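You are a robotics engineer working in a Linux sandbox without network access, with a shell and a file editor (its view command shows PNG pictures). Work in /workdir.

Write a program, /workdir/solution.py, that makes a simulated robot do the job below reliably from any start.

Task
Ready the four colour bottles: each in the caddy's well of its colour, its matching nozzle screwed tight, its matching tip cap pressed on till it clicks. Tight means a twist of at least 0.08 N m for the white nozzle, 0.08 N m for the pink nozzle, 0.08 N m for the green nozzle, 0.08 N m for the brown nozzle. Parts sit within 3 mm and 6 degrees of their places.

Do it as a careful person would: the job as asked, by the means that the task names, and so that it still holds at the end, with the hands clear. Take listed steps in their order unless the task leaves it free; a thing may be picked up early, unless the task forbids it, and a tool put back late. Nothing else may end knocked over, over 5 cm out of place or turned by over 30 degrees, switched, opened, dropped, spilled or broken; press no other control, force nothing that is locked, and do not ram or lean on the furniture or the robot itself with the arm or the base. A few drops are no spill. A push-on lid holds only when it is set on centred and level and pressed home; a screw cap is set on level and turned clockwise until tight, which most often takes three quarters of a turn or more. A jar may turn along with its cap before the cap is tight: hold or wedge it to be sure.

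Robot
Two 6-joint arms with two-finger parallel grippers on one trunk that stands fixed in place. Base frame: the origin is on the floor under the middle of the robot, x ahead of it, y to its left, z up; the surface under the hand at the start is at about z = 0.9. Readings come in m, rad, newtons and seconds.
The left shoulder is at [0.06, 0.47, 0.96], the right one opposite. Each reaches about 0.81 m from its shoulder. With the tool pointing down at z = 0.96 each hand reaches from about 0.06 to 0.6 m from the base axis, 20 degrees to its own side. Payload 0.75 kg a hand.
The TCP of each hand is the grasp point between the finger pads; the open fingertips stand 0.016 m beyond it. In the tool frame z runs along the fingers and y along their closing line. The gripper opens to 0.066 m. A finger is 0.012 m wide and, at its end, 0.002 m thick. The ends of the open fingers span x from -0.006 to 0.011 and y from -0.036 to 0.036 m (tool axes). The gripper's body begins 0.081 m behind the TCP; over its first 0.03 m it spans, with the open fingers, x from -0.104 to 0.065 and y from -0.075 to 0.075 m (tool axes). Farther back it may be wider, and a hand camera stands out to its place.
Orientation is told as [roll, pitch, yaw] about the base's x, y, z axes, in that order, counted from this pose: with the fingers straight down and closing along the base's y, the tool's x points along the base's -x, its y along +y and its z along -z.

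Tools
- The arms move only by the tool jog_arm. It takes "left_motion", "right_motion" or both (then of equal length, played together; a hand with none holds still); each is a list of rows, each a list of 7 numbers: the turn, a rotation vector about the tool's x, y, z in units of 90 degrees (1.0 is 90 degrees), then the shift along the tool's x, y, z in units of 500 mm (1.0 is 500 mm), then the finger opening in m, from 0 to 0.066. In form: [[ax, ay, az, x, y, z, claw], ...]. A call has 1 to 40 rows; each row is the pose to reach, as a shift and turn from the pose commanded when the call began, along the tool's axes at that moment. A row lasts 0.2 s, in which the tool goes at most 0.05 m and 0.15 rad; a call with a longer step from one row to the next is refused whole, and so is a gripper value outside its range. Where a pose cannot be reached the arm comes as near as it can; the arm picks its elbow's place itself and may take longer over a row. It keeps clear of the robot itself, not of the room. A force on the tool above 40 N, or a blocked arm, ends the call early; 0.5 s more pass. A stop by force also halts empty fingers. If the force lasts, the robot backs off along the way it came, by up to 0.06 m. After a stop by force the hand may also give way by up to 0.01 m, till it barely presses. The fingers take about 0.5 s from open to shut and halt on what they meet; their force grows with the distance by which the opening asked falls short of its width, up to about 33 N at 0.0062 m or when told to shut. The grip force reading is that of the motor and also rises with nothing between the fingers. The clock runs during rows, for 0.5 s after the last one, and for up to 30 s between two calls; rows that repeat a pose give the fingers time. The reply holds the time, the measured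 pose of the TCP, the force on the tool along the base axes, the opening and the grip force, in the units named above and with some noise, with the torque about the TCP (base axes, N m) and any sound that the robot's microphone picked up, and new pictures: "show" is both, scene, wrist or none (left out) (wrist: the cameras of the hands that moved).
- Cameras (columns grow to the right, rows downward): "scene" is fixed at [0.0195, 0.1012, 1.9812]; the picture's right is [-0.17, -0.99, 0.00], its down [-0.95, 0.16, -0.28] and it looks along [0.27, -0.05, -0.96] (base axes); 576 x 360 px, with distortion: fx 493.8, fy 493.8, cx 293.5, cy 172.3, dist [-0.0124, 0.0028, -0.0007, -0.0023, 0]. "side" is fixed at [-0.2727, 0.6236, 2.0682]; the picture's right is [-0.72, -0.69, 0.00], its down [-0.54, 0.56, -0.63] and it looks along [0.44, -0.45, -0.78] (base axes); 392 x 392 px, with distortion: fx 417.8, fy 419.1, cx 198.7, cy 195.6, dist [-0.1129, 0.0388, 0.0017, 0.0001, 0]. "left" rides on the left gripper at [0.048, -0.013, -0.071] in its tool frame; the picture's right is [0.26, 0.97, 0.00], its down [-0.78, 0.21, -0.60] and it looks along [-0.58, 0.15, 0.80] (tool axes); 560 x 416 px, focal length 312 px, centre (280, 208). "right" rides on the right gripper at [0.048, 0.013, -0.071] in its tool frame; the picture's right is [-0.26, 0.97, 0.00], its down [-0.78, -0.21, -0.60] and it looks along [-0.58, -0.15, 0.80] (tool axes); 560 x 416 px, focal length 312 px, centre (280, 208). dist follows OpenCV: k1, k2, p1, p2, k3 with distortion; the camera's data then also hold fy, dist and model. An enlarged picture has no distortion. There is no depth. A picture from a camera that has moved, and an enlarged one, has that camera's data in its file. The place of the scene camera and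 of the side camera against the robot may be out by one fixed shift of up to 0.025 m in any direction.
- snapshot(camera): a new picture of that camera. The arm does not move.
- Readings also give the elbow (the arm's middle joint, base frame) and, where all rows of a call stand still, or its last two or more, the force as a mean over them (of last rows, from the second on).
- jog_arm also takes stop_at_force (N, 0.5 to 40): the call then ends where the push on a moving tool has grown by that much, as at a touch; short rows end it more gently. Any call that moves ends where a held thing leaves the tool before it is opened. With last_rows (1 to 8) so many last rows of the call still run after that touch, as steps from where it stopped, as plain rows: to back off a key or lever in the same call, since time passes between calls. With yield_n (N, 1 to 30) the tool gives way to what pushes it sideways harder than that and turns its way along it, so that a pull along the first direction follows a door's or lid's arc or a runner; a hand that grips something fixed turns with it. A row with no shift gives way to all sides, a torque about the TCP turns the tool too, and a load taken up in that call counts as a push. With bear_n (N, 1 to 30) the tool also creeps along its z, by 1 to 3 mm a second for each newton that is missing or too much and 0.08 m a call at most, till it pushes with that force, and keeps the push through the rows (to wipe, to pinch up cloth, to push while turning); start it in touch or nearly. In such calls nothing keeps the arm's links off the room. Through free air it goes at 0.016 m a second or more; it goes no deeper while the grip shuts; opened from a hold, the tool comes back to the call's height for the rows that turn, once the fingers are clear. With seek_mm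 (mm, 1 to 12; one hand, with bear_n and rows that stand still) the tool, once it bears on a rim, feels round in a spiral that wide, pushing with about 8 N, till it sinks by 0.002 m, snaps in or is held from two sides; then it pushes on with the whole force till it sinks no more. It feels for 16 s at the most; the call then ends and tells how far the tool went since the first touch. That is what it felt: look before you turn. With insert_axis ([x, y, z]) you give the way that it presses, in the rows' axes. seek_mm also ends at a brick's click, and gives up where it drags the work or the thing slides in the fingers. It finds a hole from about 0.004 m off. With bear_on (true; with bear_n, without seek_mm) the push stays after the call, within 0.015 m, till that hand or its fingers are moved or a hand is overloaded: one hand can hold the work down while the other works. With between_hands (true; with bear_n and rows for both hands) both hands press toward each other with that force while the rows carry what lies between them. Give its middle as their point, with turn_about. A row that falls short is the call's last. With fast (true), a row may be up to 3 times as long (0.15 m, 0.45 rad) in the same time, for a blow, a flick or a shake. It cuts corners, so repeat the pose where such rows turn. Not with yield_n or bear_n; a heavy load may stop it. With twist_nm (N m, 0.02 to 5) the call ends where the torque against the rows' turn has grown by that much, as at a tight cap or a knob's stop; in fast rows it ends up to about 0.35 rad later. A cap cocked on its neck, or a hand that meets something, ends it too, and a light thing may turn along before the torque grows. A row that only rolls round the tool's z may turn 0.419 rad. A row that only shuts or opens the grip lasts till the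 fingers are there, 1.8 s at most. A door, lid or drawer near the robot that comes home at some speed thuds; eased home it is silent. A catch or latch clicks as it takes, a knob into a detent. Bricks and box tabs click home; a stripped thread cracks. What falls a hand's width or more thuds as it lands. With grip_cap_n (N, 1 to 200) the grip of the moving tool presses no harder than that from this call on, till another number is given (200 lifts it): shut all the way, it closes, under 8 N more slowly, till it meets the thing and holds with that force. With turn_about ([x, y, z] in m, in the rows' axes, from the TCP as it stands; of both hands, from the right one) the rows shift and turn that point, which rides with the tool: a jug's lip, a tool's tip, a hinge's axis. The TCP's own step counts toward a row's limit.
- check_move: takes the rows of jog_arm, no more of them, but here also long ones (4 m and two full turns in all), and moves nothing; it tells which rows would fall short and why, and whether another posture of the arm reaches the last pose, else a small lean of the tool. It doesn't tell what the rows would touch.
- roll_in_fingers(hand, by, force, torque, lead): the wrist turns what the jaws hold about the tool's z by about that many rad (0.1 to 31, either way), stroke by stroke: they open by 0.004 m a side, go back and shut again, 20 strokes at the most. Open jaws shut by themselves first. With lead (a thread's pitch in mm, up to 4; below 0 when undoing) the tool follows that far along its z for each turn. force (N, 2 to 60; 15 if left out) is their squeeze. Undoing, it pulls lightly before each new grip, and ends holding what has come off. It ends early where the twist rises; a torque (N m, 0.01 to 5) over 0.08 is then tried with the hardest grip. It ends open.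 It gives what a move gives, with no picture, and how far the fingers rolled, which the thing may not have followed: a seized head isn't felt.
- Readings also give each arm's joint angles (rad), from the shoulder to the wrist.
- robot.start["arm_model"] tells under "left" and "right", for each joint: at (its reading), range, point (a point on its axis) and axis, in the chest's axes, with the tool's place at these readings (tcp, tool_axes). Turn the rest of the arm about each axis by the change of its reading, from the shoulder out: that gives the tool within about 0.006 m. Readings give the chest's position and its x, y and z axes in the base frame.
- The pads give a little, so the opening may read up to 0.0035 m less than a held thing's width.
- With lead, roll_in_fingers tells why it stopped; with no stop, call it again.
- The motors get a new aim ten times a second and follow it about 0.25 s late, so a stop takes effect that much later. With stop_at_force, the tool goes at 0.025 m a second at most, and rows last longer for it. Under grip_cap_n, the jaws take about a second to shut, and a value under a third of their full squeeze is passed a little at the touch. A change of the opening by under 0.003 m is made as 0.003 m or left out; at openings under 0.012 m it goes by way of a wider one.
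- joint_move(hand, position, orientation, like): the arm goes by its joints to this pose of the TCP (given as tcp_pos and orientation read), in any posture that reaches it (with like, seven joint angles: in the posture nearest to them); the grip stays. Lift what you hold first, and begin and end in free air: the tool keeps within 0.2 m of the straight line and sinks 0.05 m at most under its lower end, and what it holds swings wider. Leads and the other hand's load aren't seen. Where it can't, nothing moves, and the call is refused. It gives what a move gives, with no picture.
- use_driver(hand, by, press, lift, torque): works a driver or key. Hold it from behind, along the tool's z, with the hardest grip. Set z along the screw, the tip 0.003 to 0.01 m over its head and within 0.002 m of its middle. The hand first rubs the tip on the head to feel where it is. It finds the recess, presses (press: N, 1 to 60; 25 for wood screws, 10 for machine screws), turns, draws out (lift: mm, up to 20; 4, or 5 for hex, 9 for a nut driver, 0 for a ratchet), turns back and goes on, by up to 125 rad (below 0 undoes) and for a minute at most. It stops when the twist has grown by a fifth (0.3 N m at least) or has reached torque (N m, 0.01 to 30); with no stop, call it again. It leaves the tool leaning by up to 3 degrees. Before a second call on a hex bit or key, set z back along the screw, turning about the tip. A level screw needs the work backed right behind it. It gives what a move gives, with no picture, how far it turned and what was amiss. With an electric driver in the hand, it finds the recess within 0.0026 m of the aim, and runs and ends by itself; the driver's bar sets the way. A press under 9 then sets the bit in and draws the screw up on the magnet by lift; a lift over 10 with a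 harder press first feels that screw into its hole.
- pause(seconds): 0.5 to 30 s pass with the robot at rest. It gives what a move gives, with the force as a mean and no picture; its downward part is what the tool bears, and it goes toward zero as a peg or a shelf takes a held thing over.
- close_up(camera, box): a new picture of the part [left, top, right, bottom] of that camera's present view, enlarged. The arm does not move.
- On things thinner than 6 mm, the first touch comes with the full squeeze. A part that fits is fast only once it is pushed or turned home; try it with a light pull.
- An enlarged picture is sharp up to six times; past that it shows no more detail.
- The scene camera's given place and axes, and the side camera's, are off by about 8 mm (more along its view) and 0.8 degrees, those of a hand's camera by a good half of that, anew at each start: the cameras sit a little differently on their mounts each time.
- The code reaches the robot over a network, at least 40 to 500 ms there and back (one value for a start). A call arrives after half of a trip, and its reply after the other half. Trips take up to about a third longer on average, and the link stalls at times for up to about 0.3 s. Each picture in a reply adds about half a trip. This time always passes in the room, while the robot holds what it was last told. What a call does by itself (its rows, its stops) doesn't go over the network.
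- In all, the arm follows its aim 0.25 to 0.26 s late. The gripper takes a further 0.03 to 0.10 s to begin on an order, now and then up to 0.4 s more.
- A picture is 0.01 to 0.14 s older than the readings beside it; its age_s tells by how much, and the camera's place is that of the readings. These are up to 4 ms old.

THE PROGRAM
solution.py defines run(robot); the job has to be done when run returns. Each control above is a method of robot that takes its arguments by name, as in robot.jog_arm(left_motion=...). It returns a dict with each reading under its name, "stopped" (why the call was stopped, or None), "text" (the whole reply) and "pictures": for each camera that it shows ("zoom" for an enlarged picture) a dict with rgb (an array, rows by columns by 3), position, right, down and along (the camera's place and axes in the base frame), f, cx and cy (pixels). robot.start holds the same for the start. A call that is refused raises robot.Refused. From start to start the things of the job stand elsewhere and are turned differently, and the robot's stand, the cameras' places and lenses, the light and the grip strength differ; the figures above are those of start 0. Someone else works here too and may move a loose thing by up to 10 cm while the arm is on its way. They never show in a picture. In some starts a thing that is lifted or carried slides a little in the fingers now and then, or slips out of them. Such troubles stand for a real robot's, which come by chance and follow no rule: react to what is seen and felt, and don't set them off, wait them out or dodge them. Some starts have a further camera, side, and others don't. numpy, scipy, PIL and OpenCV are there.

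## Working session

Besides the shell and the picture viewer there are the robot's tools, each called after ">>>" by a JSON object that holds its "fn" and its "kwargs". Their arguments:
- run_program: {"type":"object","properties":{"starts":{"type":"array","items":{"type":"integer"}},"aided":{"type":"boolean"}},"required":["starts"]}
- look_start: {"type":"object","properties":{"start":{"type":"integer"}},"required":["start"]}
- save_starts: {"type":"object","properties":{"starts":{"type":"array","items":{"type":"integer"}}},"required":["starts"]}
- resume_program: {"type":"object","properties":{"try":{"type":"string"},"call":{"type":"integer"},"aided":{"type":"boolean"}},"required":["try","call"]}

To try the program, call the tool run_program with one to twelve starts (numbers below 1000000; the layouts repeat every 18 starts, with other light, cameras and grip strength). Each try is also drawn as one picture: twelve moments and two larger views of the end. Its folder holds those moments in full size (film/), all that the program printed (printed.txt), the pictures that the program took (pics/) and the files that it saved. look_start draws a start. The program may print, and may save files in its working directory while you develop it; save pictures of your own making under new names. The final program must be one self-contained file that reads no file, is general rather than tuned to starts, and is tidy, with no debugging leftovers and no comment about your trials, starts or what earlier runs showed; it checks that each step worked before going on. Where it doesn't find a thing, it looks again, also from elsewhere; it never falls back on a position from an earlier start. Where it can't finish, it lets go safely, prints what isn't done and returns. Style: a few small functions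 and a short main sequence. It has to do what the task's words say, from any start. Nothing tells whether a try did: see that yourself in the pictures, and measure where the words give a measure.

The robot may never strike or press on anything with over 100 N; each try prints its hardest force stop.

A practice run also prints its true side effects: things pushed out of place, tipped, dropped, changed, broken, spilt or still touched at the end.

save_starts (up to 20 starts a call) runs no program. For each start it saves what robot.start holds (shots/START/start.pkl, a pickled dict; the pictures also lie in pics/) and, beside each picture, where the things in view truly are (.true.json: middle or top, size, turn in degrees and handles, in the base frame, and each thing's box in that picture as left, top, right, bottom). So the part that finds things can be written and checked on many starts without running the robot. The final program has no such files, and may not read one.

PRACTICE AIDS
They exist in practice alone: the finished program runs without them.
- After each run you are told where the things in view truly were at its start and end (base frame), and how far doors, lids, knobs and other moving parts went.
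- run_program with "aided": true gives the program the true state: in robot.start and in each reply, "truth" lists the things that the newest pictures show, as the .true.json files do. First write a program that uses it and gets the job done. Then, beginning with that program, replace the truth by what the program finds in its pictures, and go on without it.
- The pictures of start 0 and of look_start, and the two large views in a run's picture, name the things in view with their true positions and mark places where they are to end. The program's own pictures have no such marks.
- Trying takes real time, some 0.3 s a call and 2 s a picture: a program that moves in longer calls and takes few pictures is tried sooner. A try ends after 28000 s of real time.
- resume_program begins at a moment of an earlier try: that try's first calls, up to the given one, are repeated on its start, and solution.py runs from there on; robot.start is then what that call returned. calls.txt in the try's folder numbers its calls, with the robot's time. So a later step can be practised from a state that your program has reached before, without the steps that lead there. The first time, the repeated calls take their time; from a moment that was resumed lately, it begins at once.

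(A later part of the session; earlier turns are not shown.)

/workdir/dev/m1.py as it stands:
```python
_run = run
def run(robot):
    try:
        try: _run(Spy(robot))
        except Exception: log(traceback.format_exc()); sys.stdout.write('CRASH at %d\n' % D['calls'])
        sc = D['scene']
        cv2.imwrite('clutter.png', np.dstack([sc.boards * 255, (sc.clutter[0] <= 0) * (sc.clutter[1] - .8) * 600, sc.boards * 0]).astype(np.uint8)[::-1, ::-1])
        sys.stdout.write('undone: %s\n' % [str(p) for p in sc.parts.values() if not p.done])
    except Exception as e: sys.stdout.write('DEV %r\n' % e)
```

```bash
cd /workdir && ls && wc -l src/*.py dev/head.py dev/m1.py && cat build.sh && cat src/a_geometry.py src/b_views.py
```

```text
__pycache__
build.sh
dev
layouts.pkl
lg.sh
mont.py
off.py
old
pics
plot.py
poses.pkl
reach.py
runs
shots
solution.py
src
start0
tools_truth.py
v
  154 src/a_geometry.py
  239 src/b_views.py
  172 src/b_views2.py
  159 src/c_arm.py
   72 src/e_maps.py
  259 src/f_scene.py
  208 src/g_calib.py
  310 src/h_job.py
   12 src/z_main.py
  105 dev/head.py
    9 dev/m1.py
 1699 total
#!/bin/bash
# build.sh experiment.py... : library + development helpers + the experiment;  build.sh : the final program
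cd /workdir
if [ $# = 0 ]; then cat src/*.py > solution.py; else cat src/*.py dev/head.py "$@" > solution.py; fi
python3 -m py_compile solution.py; python3 -m pyflakes solution.py 2>/dev/null | grep -i "undefined" ; true
"""Ready four colour bottles: bottles into the caddy, nozzles screwed tight, tip caps clicked on.

Each hand is first calibrated on its own fingers and on the caddy. Things are found by fitting
their shapes to the pictures of the hand cameras, and are looked at again before and after each step.
Lengths are in m, angles in rad, poses are 4 x 4 matrices in the base frame.
"""
import copy
import itertools

import cv2
import numpy as np
from numpy.linalg import inv, norm
from scipy.optimize import least_squares
from scipy.spatial.transform import Rotation

X, Y, UP = np.eye(3)
DEG = np.pi / 180
COLOURS = ("white", "pink", "green", "brown")
TABLE = 0.9


class Trouble(Exception):
    """A step did not work out."""


class Stopped(Trouble):
    """The robot ended a move early."""


# ---------------------------------------------------------------- geometry

def unit(v):
    return np.asarray(v, float) / norm(v, axis=-1, keepdims=True)


def turn(vector):
    return cv2.Rodrigues(np.asarray(vector, float))[0]


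def rotvec(R):
    return Rotation.from_matrix(R).as_rotvec()


def pose(R=np.eye(3), p=(0, 0, 0)):
    T = np.eye(4)
    T[:3, :3], T[:3, 3] = R, p
    return T


def apply(T, points):
    return np.asarray(points) @ T[:3, :3].T + T[:3, 3]


def shifted(T, by):
    return pose(T[:3, :3], T[:3, 3] + by)


def nudged(T, step):
    """T turned by step[:3] about its own origin and shifted by step[3:]."""
    return pose(turn(step[:3]) @ T[:3, :3], T[:3, 3] + step[3:])


def between(A, B):
    """The step that nudges A into B."""
    return np.r_[rotvec(B[:3, :3] @ A[:3, :3].T), B[:3, 3] - A[:3, 3]]


def line(A, B, step, arc):
    """Poses from A (left out) to B, no farther apart than this step and arc."""
    way = between(A, B)
    count = int(max(norm(way[:3]) / arc, norm(way[3:]) / step)) + 1
    return [nudged(A, way * k / count) for k in range(1, count + 1)]


def angle(a, b):
    return np.arccos(np.clip(unit(a) @ unit(b), -1, 1))


def heading(azimuth):
    return np.array([np.cos(azimuth), np.sin(azimuth), 0])


def azimuth_of(v):
    return np.arctan2(v[1], v[0])


def frame(axis, p=(0, 0, 0)):
    """A pose whose z is the given axis."""
    z = unit(axis)
    x = unit(np.cross(Y if abs(z[1]) < 0.9 else X, z))
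    return pose(np.stack([x, np.cross(z, x), z], 1), p)


def leaning(azimuth, tilt, roll=0.0):
    """Axes of a tool whose fingers lean from straight down toward the azimuth."""
    return turn(UP * azimuth) @ turn(Y * (np.pi - tilt)) @ turn(UP * roll)


# ---------------------------------------------------------------- kinematics

UPPER_ARM, FOREARM, HAND = np.array([0.0596, 0, 0.3]), 0.3, 0.1997
LOWEST = np.array([-1.9, -1.815, 0.5, -3.054, 0.15, -3.054])
HIGHEST = np.array([1.9, 1.221, 3.106, 3.054, 2.199, 3.054])
STIFFNESS = np.array([43, 250, 235, 67, 80, 16])


def forward(shoulder, q, links=False):
    """The tool's pose at these joint angles; with links, also the elbow and the wrist."""
    upper = turn(UP * q[0]) @ turn(Y * q[1])
    fore = upper @ turn(Y * q[2])
    R = fore @ turn(UP * q[3]) @ turn(Y * q[4]) @ turn(UP * q[5])
    elbow = shoulder + upper @ UPPER_ARM
    wrist = elbow + fore[:, 2] * FOREARM
    T = pose(R, wrist + R[:, 2] * HAND)
    return (T, elbow, wrist) if links else T


def inverse(shoulder, T):
    """Joint angles for a pose, with the wrist bent forward; the arm is stretched out if the pose is too far."""
    wrist = T[:3, 3] - T[:3, 2] * HAND - shoulder
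    upper, crank = norm(UPPER_ARM), np.arctan2(UPPER_ARM[0], UPPER_ARM[2])
    bend = (wrist @ wrist - upper ** 2 - FOREARM ** 2) / (2 * upper * FOREARM)
    bend, swing = np.arccos(np.clip(bend, -1, 1)), np.arctan2(wrist[1], wrist[0])
    lift = (np.arctan2(norm(wrist[:2]), wrist[2]) - crank
            - np.arctan2(FOREARM * np.sin(bend), upper + FOREARM * np.cos(bend)))
    M = (turn(UP * swing) @ turn(Y * (lift + bend + crank))).T @ T[:3, :3]
    return np.array([swing, lift, bend + crank, np.arctan2(M[1, 2], M[0, 2]),
                     np.arccos(np.clip(M[2, 2], -1, 1)), np.arctan2(M[2, 1], -M[2, 0])])


def leeway(q):
    """How far the joints stay from their limits, from a straight elbow or wrist, and from folding over the shoulder."""
    ahead = (turn(Y * q[1]) @ UPPER_ARM)[0] + FOREARM * np.sin(q[1] + q[2])
    return min((q - LOWEST).min(), (HIGHEST - q).min(), 4 * (ahead - 0.06))


def sag(shoulder, q):
    """How far the soft joints hang below their command under the arm's own weight."""
    T, elbow, wrist = forward(shoulder, q, links=True)
    ahead = heading(q[0])
    hand = (T[:3, :3] @ [-0.01, 0, 0.08]) * 0.7
    at_elbow = (wrist - elbow) * 1.075 + hand
    at_shoulder = (elbow - shoulder) * 2.0 + at_elbow
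    torque = 9.81 * np.cross(hand, -UP)
    roll = unit(wrist - elbow)
    pitch = turn(roll * q[3]) @ np.cross(UP, ahead)
    return np.array([0, 0.030 * at_shoulder @ ahead, 0.034 * at_elbow @ ahead,
                     0.015 * torque @ roll, 0.012 * torque @ pitch, 0])


def windup(shoulder, q, force):
    """How far the commands must lead the soft joints for the tool to push with this force."""
    slopes = [forward(shoulder, q + step)[:3, 3] - forward(shoulder, q)[:3, 3] for step in np.eye(6) * 1e-4]
    return np.dot(slopes, force) * 1e4 / STIFFNESS


# ---------------------------------------------------------------- pictures and edge fitting

def camera_pose(picture):
    axes = np.stack([picture["right"], picture["down"], picture["along"]], 1)
    return pose(Rotation.from_matrix(axes).as_matrix(), picture["position"])


class View:
    """A picture, the pose of its camera, and the pixels that no finger hides."""

    def __init__(self, picture, T, gains=1.0):
        self.image = cv2.GaussianBlur(np.asarray(picture["rgb"] * gains, np.float32), (0, 0), 0.7)
        self.f, self.centre, self.T = picture["f"], np.array([picture["cx"], picture["cy"]]), T
        self.free = np.ones(self.image.shape[:2], np.float32)
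        self.free[:2] = self.free[-2:] = self.free[:, :2] = self.free[:, -2:] = 0
        self.inside = self.outside = np.ones_like(self.free)

    def project(self, points, T=None):
        T = self.T if T is None else T
        local = (np.asarray(points) - T[:3, 3]) @ T[:3, :3]
        return self.centre + self.f * local[..., :2] / np.maximum(local[..., 2:], 0.005)

    def hit(self, pixel, height):
        """Where the ray through a pixel meets the level plane at this height."""
        ray = self.T[:3, :3] @ np.r_[(np.asarray(pixel) - self.centre) / self.f, 1]
        return self.T[:3, 3] + ray * (height - self.T[2, 3]) / min(ray[2], -1e-6)

    def hide(self, points):
        """Mark what lies behind the hull of these points as hidden."""
        hull = cv2.convexHull(np.clip(self.project(points), -2e4, 2e4).astype(np.int32))
        cv2.fillConvexPoly(self.free, hull, 0)
        cv2.polylines(self.free, [hull], True, 0, int(3 + self.f / 200))

    def sees(self, pixels):
        return sample(self.free, pixels) > 0.99

    def expect(self, colour):
        """Make edges count for less unless they have this colour inside them and another outside."""
        soft = cv2.GaussianBlur(self.image, (0, 0), 1)
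        light, a, b = np.moveaxis(tones(soft), -1, 0)
        if colour == "white":
            self.inside = 0.3 + 0.7 * np.exp(-(a * a + b * b) / 0.2)
        else:
            own = np.minimum(2 * likeness(soft, colour), 1).astype(np.float32)
            self.inside, self.outside = np.maximum(own, np.clip((1.95 - light) / 0.15, 0.3, 1)), 1 - 0.6 * own

    def fitness(self, pixels, across):
        return sample(self.inside, pixels - across) * sample(self.outside, pixels + across)

    def normals(self, points, tangents, T=None):
        pixels = self.project(points, T)
        along = unit(self.project(points + 1e-5 * tangents, T) - pixels + 1e-12)
        return pixels, along[:, ::-1] * [-1, 1]

    def edges(self, pixels, normals, reach):
        """The likeliest colour edge across each outline point: its pixel and its strength."""
        steps = np.arange(-reach - 1, reach + 1.01, 0.5)
        spots = pixels[:, None] + steps[:, None] * normals[:, None]
        along = 1.5 * normals[:, None, ::-1] * [-1, 1]
        profile = np.mean([sample(self.image, spots + side * along) for side in (-1, 0, 1)], 0)
        slope = norm(profile[:, 2:] - profile[:, :-2], axis=-1)
        before, here, after = slope[:, :-2], slope[:, 1:-1], slope[:, 2:]
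        strength = here * (here >= before) * (here >= after) * self.fitness(spots[:, 2:-2], 5 * normals[:, None])
        best = np.arange(len(pixels)), (strength * np.exp(-(steps[2:-2] / reach) ** 2)).argmax(1)
        a, b, c = before[best], here[best], after[best]
        offset = steps[2:-2][best[1]] + 0.5 * np.clip(0.5 * (a - c) / np.minimum(a - 2 * b + c, -1e-6), -1, 1)
        found = pixels + offset[:, None] * normals
        return found, b * (strength[best] > 0) * self.sees(found)


def sample(image, pixels):
    """The image's values at pixel positions; zero outside it."""
    flat = np.asarray(pixels, np.float32).reshape(-1, 2) - 0.5
    grid = np.resize(flat, (-(-len(flat) // 512), 512, 2))
    values = cv2.remap(image, grid, None, cv2.INTER_LINEAR).reshape(-1, *image.shape[2:])
    return values[:len(flat)].reshape(*np.shape(pixels)[:-1], *image.shape[2:])


def tones(rgb):
    """Brightness, red against green, and green against blue; the light only shifts these."""
    logs = np.log(np.asarray(rgb, np.float32) + 8)
    return logs @ np.array([[0.17, 2, 0], [0.17, -2, 1.5], [0.17, 0, -1.5]], np.float32)


def grey_gains(views):
    """Factors for red, green and blue that make the table in these views grey."""
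    pixels = np.vstack([view.image[::4, ::4].reshape(-1, 3) for view in views])
    light, a, b = tones(pixels).T
    table = pixels[(light > np.median(light)) & (np.hypot(a, b) < 0.35) & (pixels.max(1) < 245)]
    return np.median(table.mean(1, keepdims=True) / table, 0) if len(table) else np.ones(3)


def solve(residuals, size, scale):
    return least_squares(residuals, np.zeros(size), loss="cauchy", f_scale=scale, x_scale=0.01, max_nfev=8).x


class Trace:
    """Outline points of a shape, and the edges found for them in one view."""

    def __init__(self, view, points, pixels, normals, reach, weakest=4):
        found, strength = view.edges(pixels, normals, reach)
        keep = strength > weakest
        self.view, self.shown, self.strength = view, int(view.sees(pixels).sum()), strength[keep]
        self.points, self.found, self.normals = points[keep], found[keep], normals[keep]

    def misses(self, T, camera=None):
        """Distances in pixels between those edges and the shape at pose T."""
        return ((self.view.project(apply(T, self.points), camera) - self.found) * self.normals).sum(1)


def trace_edges(view, T, points, tangents, reach, camera=None, weakest=4):
    return Trace(view, points, *view.normals(apply(T, points), tangents @ T[:3, :3].T, camera), reach, weakest)


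# ---------------------------------------------------------------- the fingers

FINGER_END = np.array([0.0029, 0, 0.0163])


def finger_edges(opening):
    """Points and directions, in the tool frame, of the straight edges at the ends of both fingers."""
    lines = (([0.0049, 0.0023, 0], [0.2103, 0.4236, -1], np.linspace(0.001, 0.022, 12)),
             ([-0.0049, 0, 0], [-0.3494, 0.097, -1], np.linspace(0.001, 0.04, 16)),
             ([-0.0049, 0, 0], [1, 0, 0], np.linspace(0.0015, 0.0085, 8)))
    points = np.vstack([FINGER_END + Y * opening / 2 + a + np.outer(t, d) for a, d, t in lines])
    tangents = np.vstack([np.tile(d, (len(t), 1)) for a, d, t in lines])
    return np.vstack([points, points * [1, -1, 1]]), np.vstack([tangents, tangents * [1, -1, 1]])


BLADE = np.array([(-4.9, 0, 0), (4.9, 0, 0), (-4.9, 2.3, 0), (4.9, 2.3, 0),
                  (-31, 7.3, -75), (-31, 11.5, -75), (16, 4.8, -53), (16, 24.7, -53)]) / 1000
KNUCKLE = np.array([(18 + 6.7 * np.cos(a), y, -64.7 + 6.7 * np.sin(a)) for a in np.arange(7) * 30 * DEG
                    for y in (7.7, 25.7)] + [(x, y, -96) for x in (-20, 25) for y in (9, 25.7)]) / 1000


def finger(block, opening, side):
    return (FINGER_END + Y * opening / 2 + block) * [1, side, 1]


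def hide_fingers(view, tool, opening):
    for side, block in itertools.product((1, -1), (BLADE, KNUCKLE)):
        view.hide(apply(tool, finger(block, opening, side)))


def fit_mount(mount, shots):
    """The camera's true pose in the tool frame from (view, opening) pairs, and the share of edges that fit."""
    view, opening = shots[0]
    points, tangents = finger_edges(opening)
    across = 5 * view.normals(points, tangents, mount)[1]
    shifts = np.array(list(itertools.product(np.arange(-0.018, 0.0181, 0.0015), repeat=3)))
    pixels, grey = view.project(points - shifts[:, None], mount), view.image.max(2)
    sides = sample(grey, pixels + across), sample(grey, pixels - across)
    contrast = np.clip(abs(sides[0] - sides[1]), 0, 60) * (np.minimum(*sides) < 80)
    step = np.r_[0, 0, 0, shifts[(contrast.sum(1) - 5e5 * (shifts ** 2).sum(1)).argmax()]]
    for reach in (8, 5, 3, 2):
        traces = [trace_edges(v, np.eye(4), *finger_edges(w), reach, nudged(mount, step), 15) for v, w in shots]

        def misses(x):
            return np.concatenate([t.misses(np.eye(4), nudged(mount, step + x)) for t in traces])

        step = step + solve(lambda x: np.r_[misses(x), 30 * (step + x)], 6, reach / 4)
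    return nudged(mount, step), (abs(misses(np.zeros(6))) < 0.7).sum() / len(points) / len(shots)


# ---------------------------------------------------------------- the caddy

CADDY_SIZE, WELL_RADIUS = np.array([0.288, 0.09, 0.042]), 0.0232
WELLS = {colour: np.array([(k - 1.5) * 0.068, 0.0072, 0]) for k, colour in enumerate(COLOURS)}
LABEL_SIZE, LABEL_SHIFT = (0.048, 0.017), -0.0395 * Y
LABEL_RGB = dict(white=(215, 208, 205), pink=(200, 95, 130), green=(100, 150, 80), brown=(88, 65, 56))


def rectangle(centre, width, depth, step):
    points, tangents = [], []
    for along, out, length, gap in ((X, Y, width, depth), (Y, X, depth, width)):
        count = round(length / step)
        for t, side in itertools.product((np.arange(count) + 0.5) / count - 0.5, (0.5, -0.5)):
            points.append(centre + along * t * length + out * side * gap)
            tangents.append(along)
    return np.array(points), np.array(tangents)


def caddy_edges():
    """Points and directions of the edges on the caddy's top, whose middle is the origin."""
    ring = np.array([heading(a) for a in np.arange(24) * 15 * DEG])
    lines = [rectangle(np.zeros(3), *CADDY_SIZE[:2], 0.0075)]
    for well in WELLS.values():
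        lines += [(well + WELL_RADIUS * ring - 0.002 * UP, np.cross(UP, ring)),
                  rectangle(well + LABEL_SHIFT, *LABEL_SIZE, 0.004)]
    return [np.vstack(part) for part in zip(*lines)]


def caddy_spots():
    """Points on the caddy's top and the tones expected there."""
    spots = [((x, y, 0), (178, 138, 90)) for x in np.linspace(-0.136, 0.136, 5) for y in (-0.03, 0.005, 0.036)]
    for colour, well in WELLS.items():
        spots += [(well + 0.012 * heading(a * DEG), (72, 52, 34)) for a in (30, 150, 270)]
        spots += [(well + LABEL_SHIFT + x * X, LABEL_RGB[colour]) for x in (-0.012, 0.012)]
    return np.array([s[0] for s in spots]), tones([s[1] for s in spots])


CADDY_EDGES, CADDY_SPOTS = caddy_edges(), caddy_spots()


def caddy_pose(x, y, yaw):
    return pose(turn(UP * yaw), (x, y, TABLE + CADDY_SIZE[2]))


def search_caddy(view, middle, span, yaws):
    """The caddy's pose within span of middle at which the colours match best."""
    spots, expected = CADDY_SPOTS
    steps = np.arange(-span, span + 1e-6, 0.006)
    places = np.array([(middle[0] + x, middle[1] + y, 0) for x in steps for y in steps])
    image, best = tones(view.image), (None, -1.0)
    for yaw in yaws:
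        pixels = view.project(places[:, None] + apply(caddy_pose(0, 0, yaw), spots))
        seen = view.sees(pixels)[..., None]
        count = seen.sum(1, keepdims=True) + 1e-6
        a, b = ((t - (t * seen).sum(1, keepdims=True) / count) * seen for t in (sample(image, pixels), expected))
        match = (a * b).sum((1, 2)) / np.sqrt((a * a).sum((1, 2)) * (b * b).sum((1, 2)) + 1e-6)
        match *= np.minimum(count.ravel() / (0.7 * len(spots)), 1)
        if match.max() > best[1]:
            best = caddy_pose(*places[match.argmax(), :2], yaw), match.max()
    return best[0]


def trace_caddy(view, caddy):
    """Let the caddy's edges settle on a view from a rough pose; returns the edges that fit, or None, and its pose."""
    settled = caddy
    for reach in (10, 7, 5, 3, 2, 1.5):
        trace = trace_edges(view, settled, *CADDY_EDGES, reach)
        if len(trace.points) < 60:
            return None, caddy
        settled = nudged(settled, solve(lambda x: trace.misses(nudged(settled, x)), 6, reach / 4))
    good = abs(trace.misses(settled)) < 0.6
    trace.points, trace.found, trace.normals = trace.points[good], trace.found[good], trace.normals[good]
    return trace if good.sum() > max(120, 0.62 * trace.shown) else None, caddy
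```

```bash
cd /workdir && cat src/b_views2.py src/c_arm.py
```

```text
# ---------------------------------------------------------------- bottles, nozzles and caps

class Shape:
    """A solid of revolution about z, made of convex pieces given as (height, radius) in mm.

    It can rest at the given tilts (degrees). A grip is (height, width, depth in the fingers, opening) in mm.
    Set loosely in its place it overlaps its seat by sunk, and made fast it goes deeper by draw (mm).
    """

    def __init__(self, name, pieces, tilts=(0,), grips=(), sunk=0, draw=0):
        ring = np.array([heading(a) for a in np.arange(40) * 9 * DEG])
        self.pieces = [np.vstack([ring * r + UP * z for z, r in piece]) / 1000 for piece in pieces]
        self.name, self.tilts, self.points = name, np.array(tilts) * DEG, np.vstack(self.pieces)
        self.radius, _, self.length = self.points.max(0)
        self.grips, self.sunk, self.draw = np.array(grips) / 1000, sunk / 1000, draw / 1000
        self.drums = np.array([(p[:, 2].min(), p[:, 2].max(), p[:, 0].max()) for p in self.pieces])

    def resting(self, spot, tilt, azimuth):
        """Its pose when it rests with its middle over the spot."""
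        T = pose(turn(UP * azimuth) @ turn(Y * tilt))
        return shifted(T, spot - np.r_[self.middle(T)[:2], self.foot(T)])

    def foot(self, T):
        return apply(T, self.points)[:, 2].min()

    def distance(self, T, points):
        """How far the points lie outside it."""
        local = (points - T[:3, 3]) @ T[:3, :3]
        out, z = norm(local[:, :2], axis=1), local[:, 2]
        return np.min([np.maximum(out - r, np.maximum(low - z, z - high)) for low, high, r in self.drums], 0)

    def middle(self, T):
        return apply(T, UP * self.length / 2)

    def outline(self, view, T, count=160):
        """Points of the silhouette, their pixels and their outward normals."""
        flats = [view.project(apply(T, piece)).astype(np.float32) for piece in self.pieces]
        hulls = [cv2.convexHull(flat, returnPoints=False).ravel() for flat in flats]
        step = max(2.0, sum(cv2.arcLength(f[h], True) for f, h in zip(flats, hulls)) / count)
        found = []
        for k, (piece, flat, a) in enumerate(zip(self.pieces, flats, hulls)):
            b = np.roll(a, -1)
            marks = np.r_[0, np.cumsum(norm(flat[b] - flat[a], axis=1))]
            at = np.arange(step / 2, marks[-1], step)
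            edge = np.searchsorted(marks, at) - 1
            share = ((at - marks[edge]) / np.diff(marks)[edge])[:, None]
            points = piece[a[edge]] * (1 - share) + piece[b[edge]] * share
            pixels, clear = view.project(apply(T, points)), np.ones(len(at), bool)
            for other in (f[h] for j, (f, h) in enumerate(zip(flats, hulls)) if j != k):
                clear &= np.array([cv2.pointPolygonTest(other, p, True) < -1 for p in pixels.tolist()], bool)
            found.append((points[clear], pixels[clear], unit(flat[b] - flat[a])[edge][clear, ::-1] * [1, -1]))
        return [np.vstack(part) for part in zip(*found)]

    def hide(self, view, T):
        for piece in self.pieces:
            view.hide(apply(T, piece))


BOTTLE = Shape("bottle", [[(0, 19.4), (3, 22.5), (92.8, 22.5), (94.8, 21.5), (103.9, 10.1)],
                          [(103.9, 10.9), (117, 10.9), (119, 10.2)]],
               (0, 90), [(113, 21.8, 6.5, 34), (72, 45, 10, 60)], 30)
NOZZLE = Shape("nozzle", [[(0, 14.85), (0.3, 15), (15, 15), (15.7, 14.3)], [(15.7, 7.2), (33.7, 5.15)],
                          [(33.7, 2.96), (42.7, 2.96), (44.8, 1.83)]],
               (0, 114, 90), [(9, 30, 6, 42), (9, 30, 5, 36)], 8.3, 4.5)
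CAP = Shape("tip cap", [[(0, 6.5), (16.3, 6.5), (17.3, 5.97), (19, 3)]],
            (0, 90), [(9.5, 13, 4.5, 22), (9.5, 13, 3, 18)], 9.8, 1)

RESTING = (0.02, 0.02, 0.4, 0.01, 0.01, 0.003)
SEATED = (0.02, 0.02, 0.4, 0.002, 0.002, 0.002)
ASKEW = (0.2, 0.2, 0.4, 0.01, 0.01, 0.005)
GRIPPED = (0.03, 0.1, 0.03, 0.003, 0.001, 0.003)


def fit_shape(shape, view, T, slack=RESTING, axes=np.eye(3), widest=0.004):
    """Let a shape's outline settle on a view; returns its pose and the share of the outline that fits.

    Slack tells how far it may turn about and shift along the given axes; widest, how far edges are looked for.
    """
    middle, step = pose(p=shape.middle(T)), np.zeros(6)
    pixel = norm(shape.middle(T) - view.T[:3, 3]) / view.f

    def moved(x):
        return middle @ pose(turn(axes @ x[:3]), axes @ x[3:]) @ inv(middle) @ T

    for reach in np.r_[np.geomspace(widest, 0.0004, 6), 0.0004]:
        trace = Trace(view, *shape.outline(view, moved(step)), max(1.5, reach / pixel), 1.5)
        sure = np.minimum((trace.strength - 1.5) / 5, 1)
        for _ in range(3):
            misses = np.array([trace.misses(moved(x)) * pixel for x in step + np.eye(7, 6, -1) * 1e-5])
            slopes = (misses[1:] - misses[0]) / 1e-5
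            weighted = slopes * sure * (reach / 0.002) / (reach ** 2 / 4 + 4 * misses[0] ** 2)
            step -= np.linalg.solve(weighted @ slopes.T + np.diag(np.power(slack, -2.0)),
                                    weighted @ misses[0] + step / np.square(slack))
    good = abs(trace.misses(moved(step))) < max(0.7, 0.00025 / pixel)
    return moved(step), sure[good].sum() / max(trace.shown, 30)


HUES = dict(pink=-18, brown=21, green=128, board=214)


def likeness(rgb, colour):
    """How much (0 to 1) pixels look like the colour."""
    light, a, b = np.moveaxis(tones(rgb), -1, 0)
    if colour == "white":
        return np.exp(-(a * a + b * b) / 0.03) * np.clip((light - 2.1) / 0.2, 0, 1)
    off = np.angle((a + 1j * b) * np.exp(-1j * HUES[colour] * DEG))
    return np.exp(-(off / 0.35) ** 2) * np.clip(np.hypot(a, b) / 0.15 - 0.8, 0, 1)


def colour_of(shape, view, T):
    """The colour that the shape's lower half shows toward the camera, or None."""
    side = unit(apply(inv(T), view.T[:3, 3]) * [1, 1, 0] + 1e-9) * shape.radius * 0.8
    points = [turn(UP * a) @ side + UP * h * shape.drums[0, 1]
              for a in np.linspace(-0.9, 0.9, 9) for h in np.linspace(0.12, 0.6, 9)]
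    pixels = view.project(apply(T, points))
    shown = sample(view.image, pixels)[view.sees(pixels)]
    shares = {c: likeness(shown, c).sum() / max(len(shown), 10) * (0.5 if c == "white" else 1) for c in COLOURS}
    return max(shares, key=shares.get) if max(shares.values()) > 0.2 else None


def lattice(span, step, across=X, along=Y):
    steps = np.arange(-(span // step), span // step + 1) * step
    return np.array([across * a + along * b for a in steps for b in steps])


def rough_poses(shape, view, poses, shifts):
    """The poses, each at its best few shifts, ranked by the contrast across their outlines."""
    ranked = []
    for T in poses:
        points, _, normals = shape.outline(view, T, 50)
        pixels = view.project(apply(T, points) + shifts[:, None])
        across = normals * shape.radius / 8 * view.f / norm(shape.middle(T) - view.T[:3, 3])
        contrast = norm(sample(view.image, pixels - across) - sample(view.image, pixels + across), axis=-1)
        seen = view.sees(pixels - across) & view.sees(pixels + across)
        votes = np.sqrt(np.minimum(contrast * view.fitness(pixels, across) / 50, 1))
        score = (votes * seen).sum(1) / (seen.sum(1) + 15)
        for _ in range(1 + 3 // len(poses)):
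            ranked.append((score.max(), shifted(T, shifts[score.argmax()])))
            score[norm(shifts - shifts[score.argmax()], axis=1) < shape.radius / 3] = 0
    return [T for score, T in sorted(ranked, key=lambda entry: -entry[0])]


def recognise(shape, view, poses, span, slack=RESTING, axes=np.eye(3), plane=(X, Y)):
    """Of these poses, shifted in a plane by up to span, the one that fits best, and the share that fits."""
    starts = []
    for T in rough_poses(shape, view, poses, lattice(span, shape.radius / 7, *plane)):
        if len(starts) < 5 and all(len(poses) == 1 or angle(T[:3, 2], other[:3, 2]) > 0.3 for other in starts):
            starts.append(T)
    return best_fit(fit_shape(shape, view, T, slack, axes, shape.radius / 4) for T in starts)


def best_fit(fits):
    return max(fits, key=lambda fit: fit[1])


def fit_near(shape, view, T, slack=RESTING, axes=np.eye(3)):
    return best_fit(fit_shape(shape, view, T, slack, axes, widest) for widest in (0.001, 0.004))


def fit_askew(shape, view, fit):
    """A fit of a resting shape, or a clearly better one in which it leans on something."""
    other = fit_near(shape, view, fit[0], ASKEW) if fit[1] < 0.85 else fit
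    return other if other[1] > fit[1] + 0.12 else fit


def recognise_resting(shape, view, spot, span):
    """The best fit of a shape that rests, in any of its ways, within span of a spot."""
    return best_fit(recognise(shape, view, [shape.resting(spot, tilt, azimuth * DEG)
                                            for azimuth in range(0, 360, 10 if tilt else 360)], span)
                    for tilt in shape.tilts)


# ---------------------------------------------------------------- an arm

OPEN = 0.066
FRICTION = np.array([0.003, 0.007, 0.006, 0.002, 0.002, 0.002])


class Arm:
    """One arm: its calibration, where its tool truly is, and its moves."""

    def __init__(self, robot, side):
        self.robot, self.side, self.sign = robot, side, 1 if side == "right" else -1
        self.shoulder = np.add(robot.start["chest position"], robot.start["arm_model"][side]["point"][1])
        self.signs = np.array([self.sign, 1, 1, self.sign, 1, self.sign])
        look = unit([-0.5767, -0.1529 * self.sign, 0.8025])
        right = unit(np.cross([-0.7757, -0.2056 * self.sign, -0.5966], look))
        self.listed_mount = pose(np.stack([right, np.cross(look, right), look], 1),
                                 [0.04804, 0.01275 * self.sign, -0.0709])
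        self.home = pose(leaning(0, 0), [0.27, -0.47 * self.sign, 1.17])
        self.mount, self.offsets, self.biases, self.gains = self.listed_mount, np.zeros(11), [], 1.0
        self.opening, self.held, self.hold, self.heard = OPEN, None, None, ""
        self.read(robot.start)
        self.relax()

    def read(self, reply):
        self.reply, value = reply, lambda name: np.array(reply[f"{self.side}_{name}"])
        self.joints = value("joint angles")[[0, 1, 3, 4, 5, 6]] * self.signs
        self.width, self.force, self.torque = float(value("gripper_width")), value("wrist_force"), value("ft_torque")
        self.heard += "".join(reply["text"].split("heard")[1:])
        self.reading = pose(Rotation.from_euler("xyz", value("orientation")).as_matrix() @ np.diag([-1, 1, -1]),
                            value("tcp_pos"))
        if self.side in reply.get("pictures", {}):
            self.biases.append(between(self.reading, self.tool_of(reply["pictures"][self.side])))
        if self.biases:
            self.reading = nudged(self.reading, np.mean(self.biases, 0))

    def relax(self):
        """Take the command to be where the arm now hangs, as it is after a stop."""
        self.aim = forward(self.shoulder, self.joints - sag(self.shoulder, self.joints))
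        self.goal, self.lead, self.trim = self.tool, np.zeros(6), np.zeros(3)

    def tool_of(self, picture):
        return camera_pose(picture) @ inv(self.listed_mount)

    def base(self, offsets):
        return pose(turn(np.r_[offsets[6:8], 0]), self.shoulder + offsets[8:]) @ pose(p=-self.shoulder)

    def corrected(self, reading, joints, offsets):
        """The true pose for a reading, given the errors of the six joints and of the arm's base."""
        return (self.base(offsets) @ forward(self.shoulder, joints + offsets[:6])
                @ inv(forward(self.shoulder, joints)) @ reading)

    @property
    def tool(self):
        return self.corrected(self.reading, self.joints, self.offsets)

    @property
    def posture(self):
        return self.joints + self.offsets[:6]

    @property
    def gripping(self):
        return self.opening == 0 and self.width > 0.003

    def reach(self, T):
        return inverse(self.shoulder, inv(self.base(self.offsets)) @ T)

    def tool_at(self, q):
        return self.base(self.offsets) @ forward(self.shoulder, q)

    def leeway(self, q):
        return min(leeway(q), leeway(q - self.offsets[:6]))

    def command(self, T, push=np.zeros(3)):
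        """The joint angles to ask for so that the tool truly comes to T and pushes with a force."""
        q = self.reach(shifted(T, self.trim))
        return q - self.offsets[:6] - sag(self.shoulder, q) + windup(self.shoulder, q, push)

    def send(self, aims, **options):
        """Jog through commanded poses."""
        aims = [T for A, B in zip([self.aim] + aims, aims) for T in line(A, B, 0.045, 0.14)]
        for start in range(0, len(aims), 21):
            steps = [inv(self.aim) @ T for T in aims[start:start + 21]]
            rows = [[*rotvec(S[:3, :3]) / (90 * DEG), *S[:3, 3] / 0.5, self.opening] for S in steps]
            self.read(self.robot.jog_arm(**{self.side + "_motion": np.array(rows).tolist()}, **options))
            self.aim = self.aim @ steps[-1]
            if self.reply["stopped"]:
                self.relax()
                raise Stopped(f"the {self.side} arm was {self.reply['stopped']}")

    def follow(self, path, push=np.zeros(3), **options):
        """Move through these true poses, leading each joint by its friction."""
        commands, aims = [self.command(self.goal)] + [self.command(T, push) for T in path], []
        for last, q in zip(commands, commands[1:]):
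            self.lead = np.clip(self.lead + 4 * (q - last), -FRICTION, FRICTION)
            aims.append(forward(self.shoulder, q + self.lead))
        self.goal = path[-1]
        self.send(aims, **options)

    def glide(self, goal, step=0.012, **options):
        self.follow(line(self.goal, goal, step, 0.11), **options)

    def settle(self, goal, way, tolerance=0.0007, tries=5):
        """Run up to the goal along a way, always alike so that the joints' friction repeats, till the miss is gone."""
        for length in (0.012, 0.018, 0.024, 0.03):
            run = self.command(goal) - self.command(shifted(goal, -way * length))
            run = np.copysign(np.maximum(abs(run), 3 * FRICTION) + 2 * FRICTION, run)
            if self.tool_at(self.reach(goal) - run)[2, 3] > goal[2, 3] + 0.008:
                break
        for _ in range(tries):
            self.goal, self.lead = goal, np.copysign(FRICTION, run)
            q = self.command(goal) + self.lead
            self.send([forward(self.shoulder, q - run * back) for back in (1, 1, 0.6, 0.3, 0.1, 0)])
            miss = goal[:3, 3] - self.tool[:3, 3]
            self.trim = np.clip(self.trim + miss * (0.9 if norm(miss) > 0.002 else 0.5), -0.012, 0.012)
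            if norm(np.cross(miss, way)) < tolerance and abs(miss @ way) < 2.5 * tolerance:
                return

    def swing(self, goal):
        """Go to a pose by the joints, into the usual posture."""
        q = self.command(goal)
        T = forward(self.shoulder, q)
        angles = Rotation.from_matrix(T[:3, :3] * [-1, 1, -1]).as_euler("xyz")
        self.read(self.robot.joint_move(hand=self.side, position=T[:3, 3].tolist(), orientation=angles.tolist(),
                                        like=np.insert(q * self.signs, 2, 0).tolist()))
        self.aim, self.goal = T, goal

    def grip(self, opening, **options):
        self.opening = opening
        self.send([self.aim] * 2, **options)

    def view(self, picture):
        tool = self.corrected(self.tool_of(picture), self.joints, self.offsets)
        view = View(picture, tool @ self.mount, self.gains)
        hide_fingers(view, tool, self.width)
        view.arm, view.reading, view.joints = self, self.tool_of(picture), self.joints
        return view

    def look(self):
        return self.view(self.robot.snapshot(camera=self.side)["pictures"][self.side])

    def zoom(self, points):
        """An enlarged picture of where these points lie."""
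        lens = self.robot.start["pictures"][self.side]
        pixels, size = View(lens, self.tool @ self.mount).project(points), np.array(np.shape(lens["rgb"])[1::-1])
        low, high = np.clip(pixels.min(0), 0, size), np.clip(pixels.max(0), 0, size)
        half = size / 2 * np.clip(((high - low + 30) / size).max(), 1 / 5, 1)
        middle = np.clip((low + high) / 2, half, size - half)
        box = np.r_[middle - half, middle + half].round().astype(int).tolist()
        return self.view(self.robot.close_up(camera=self.side, box=box)["pictures"]["zoom"])

    def vantages(self, eye, target):
        """Tool poses, handiest first, that put the camera at eye with the target clear of the fingers."""
        ray = frame(self.mount[:3, :3] @ [0, -0.15, 1], self.mount[:3, 3])
        poses = [frame(np.subtract(target, eye), eye) @ pose(turn(UP * spin)) @ inv(ray)
                 for spin in np.arange(0, 360, 15) * DEG]
        return sorted((T for T in poses if self.leeway(self.reach(T)) > 0.12),
                      key=lambda T: norm(self.reach(T)[3:] - self.joints[3:]) + abs(self.reach(T)[3]))
```

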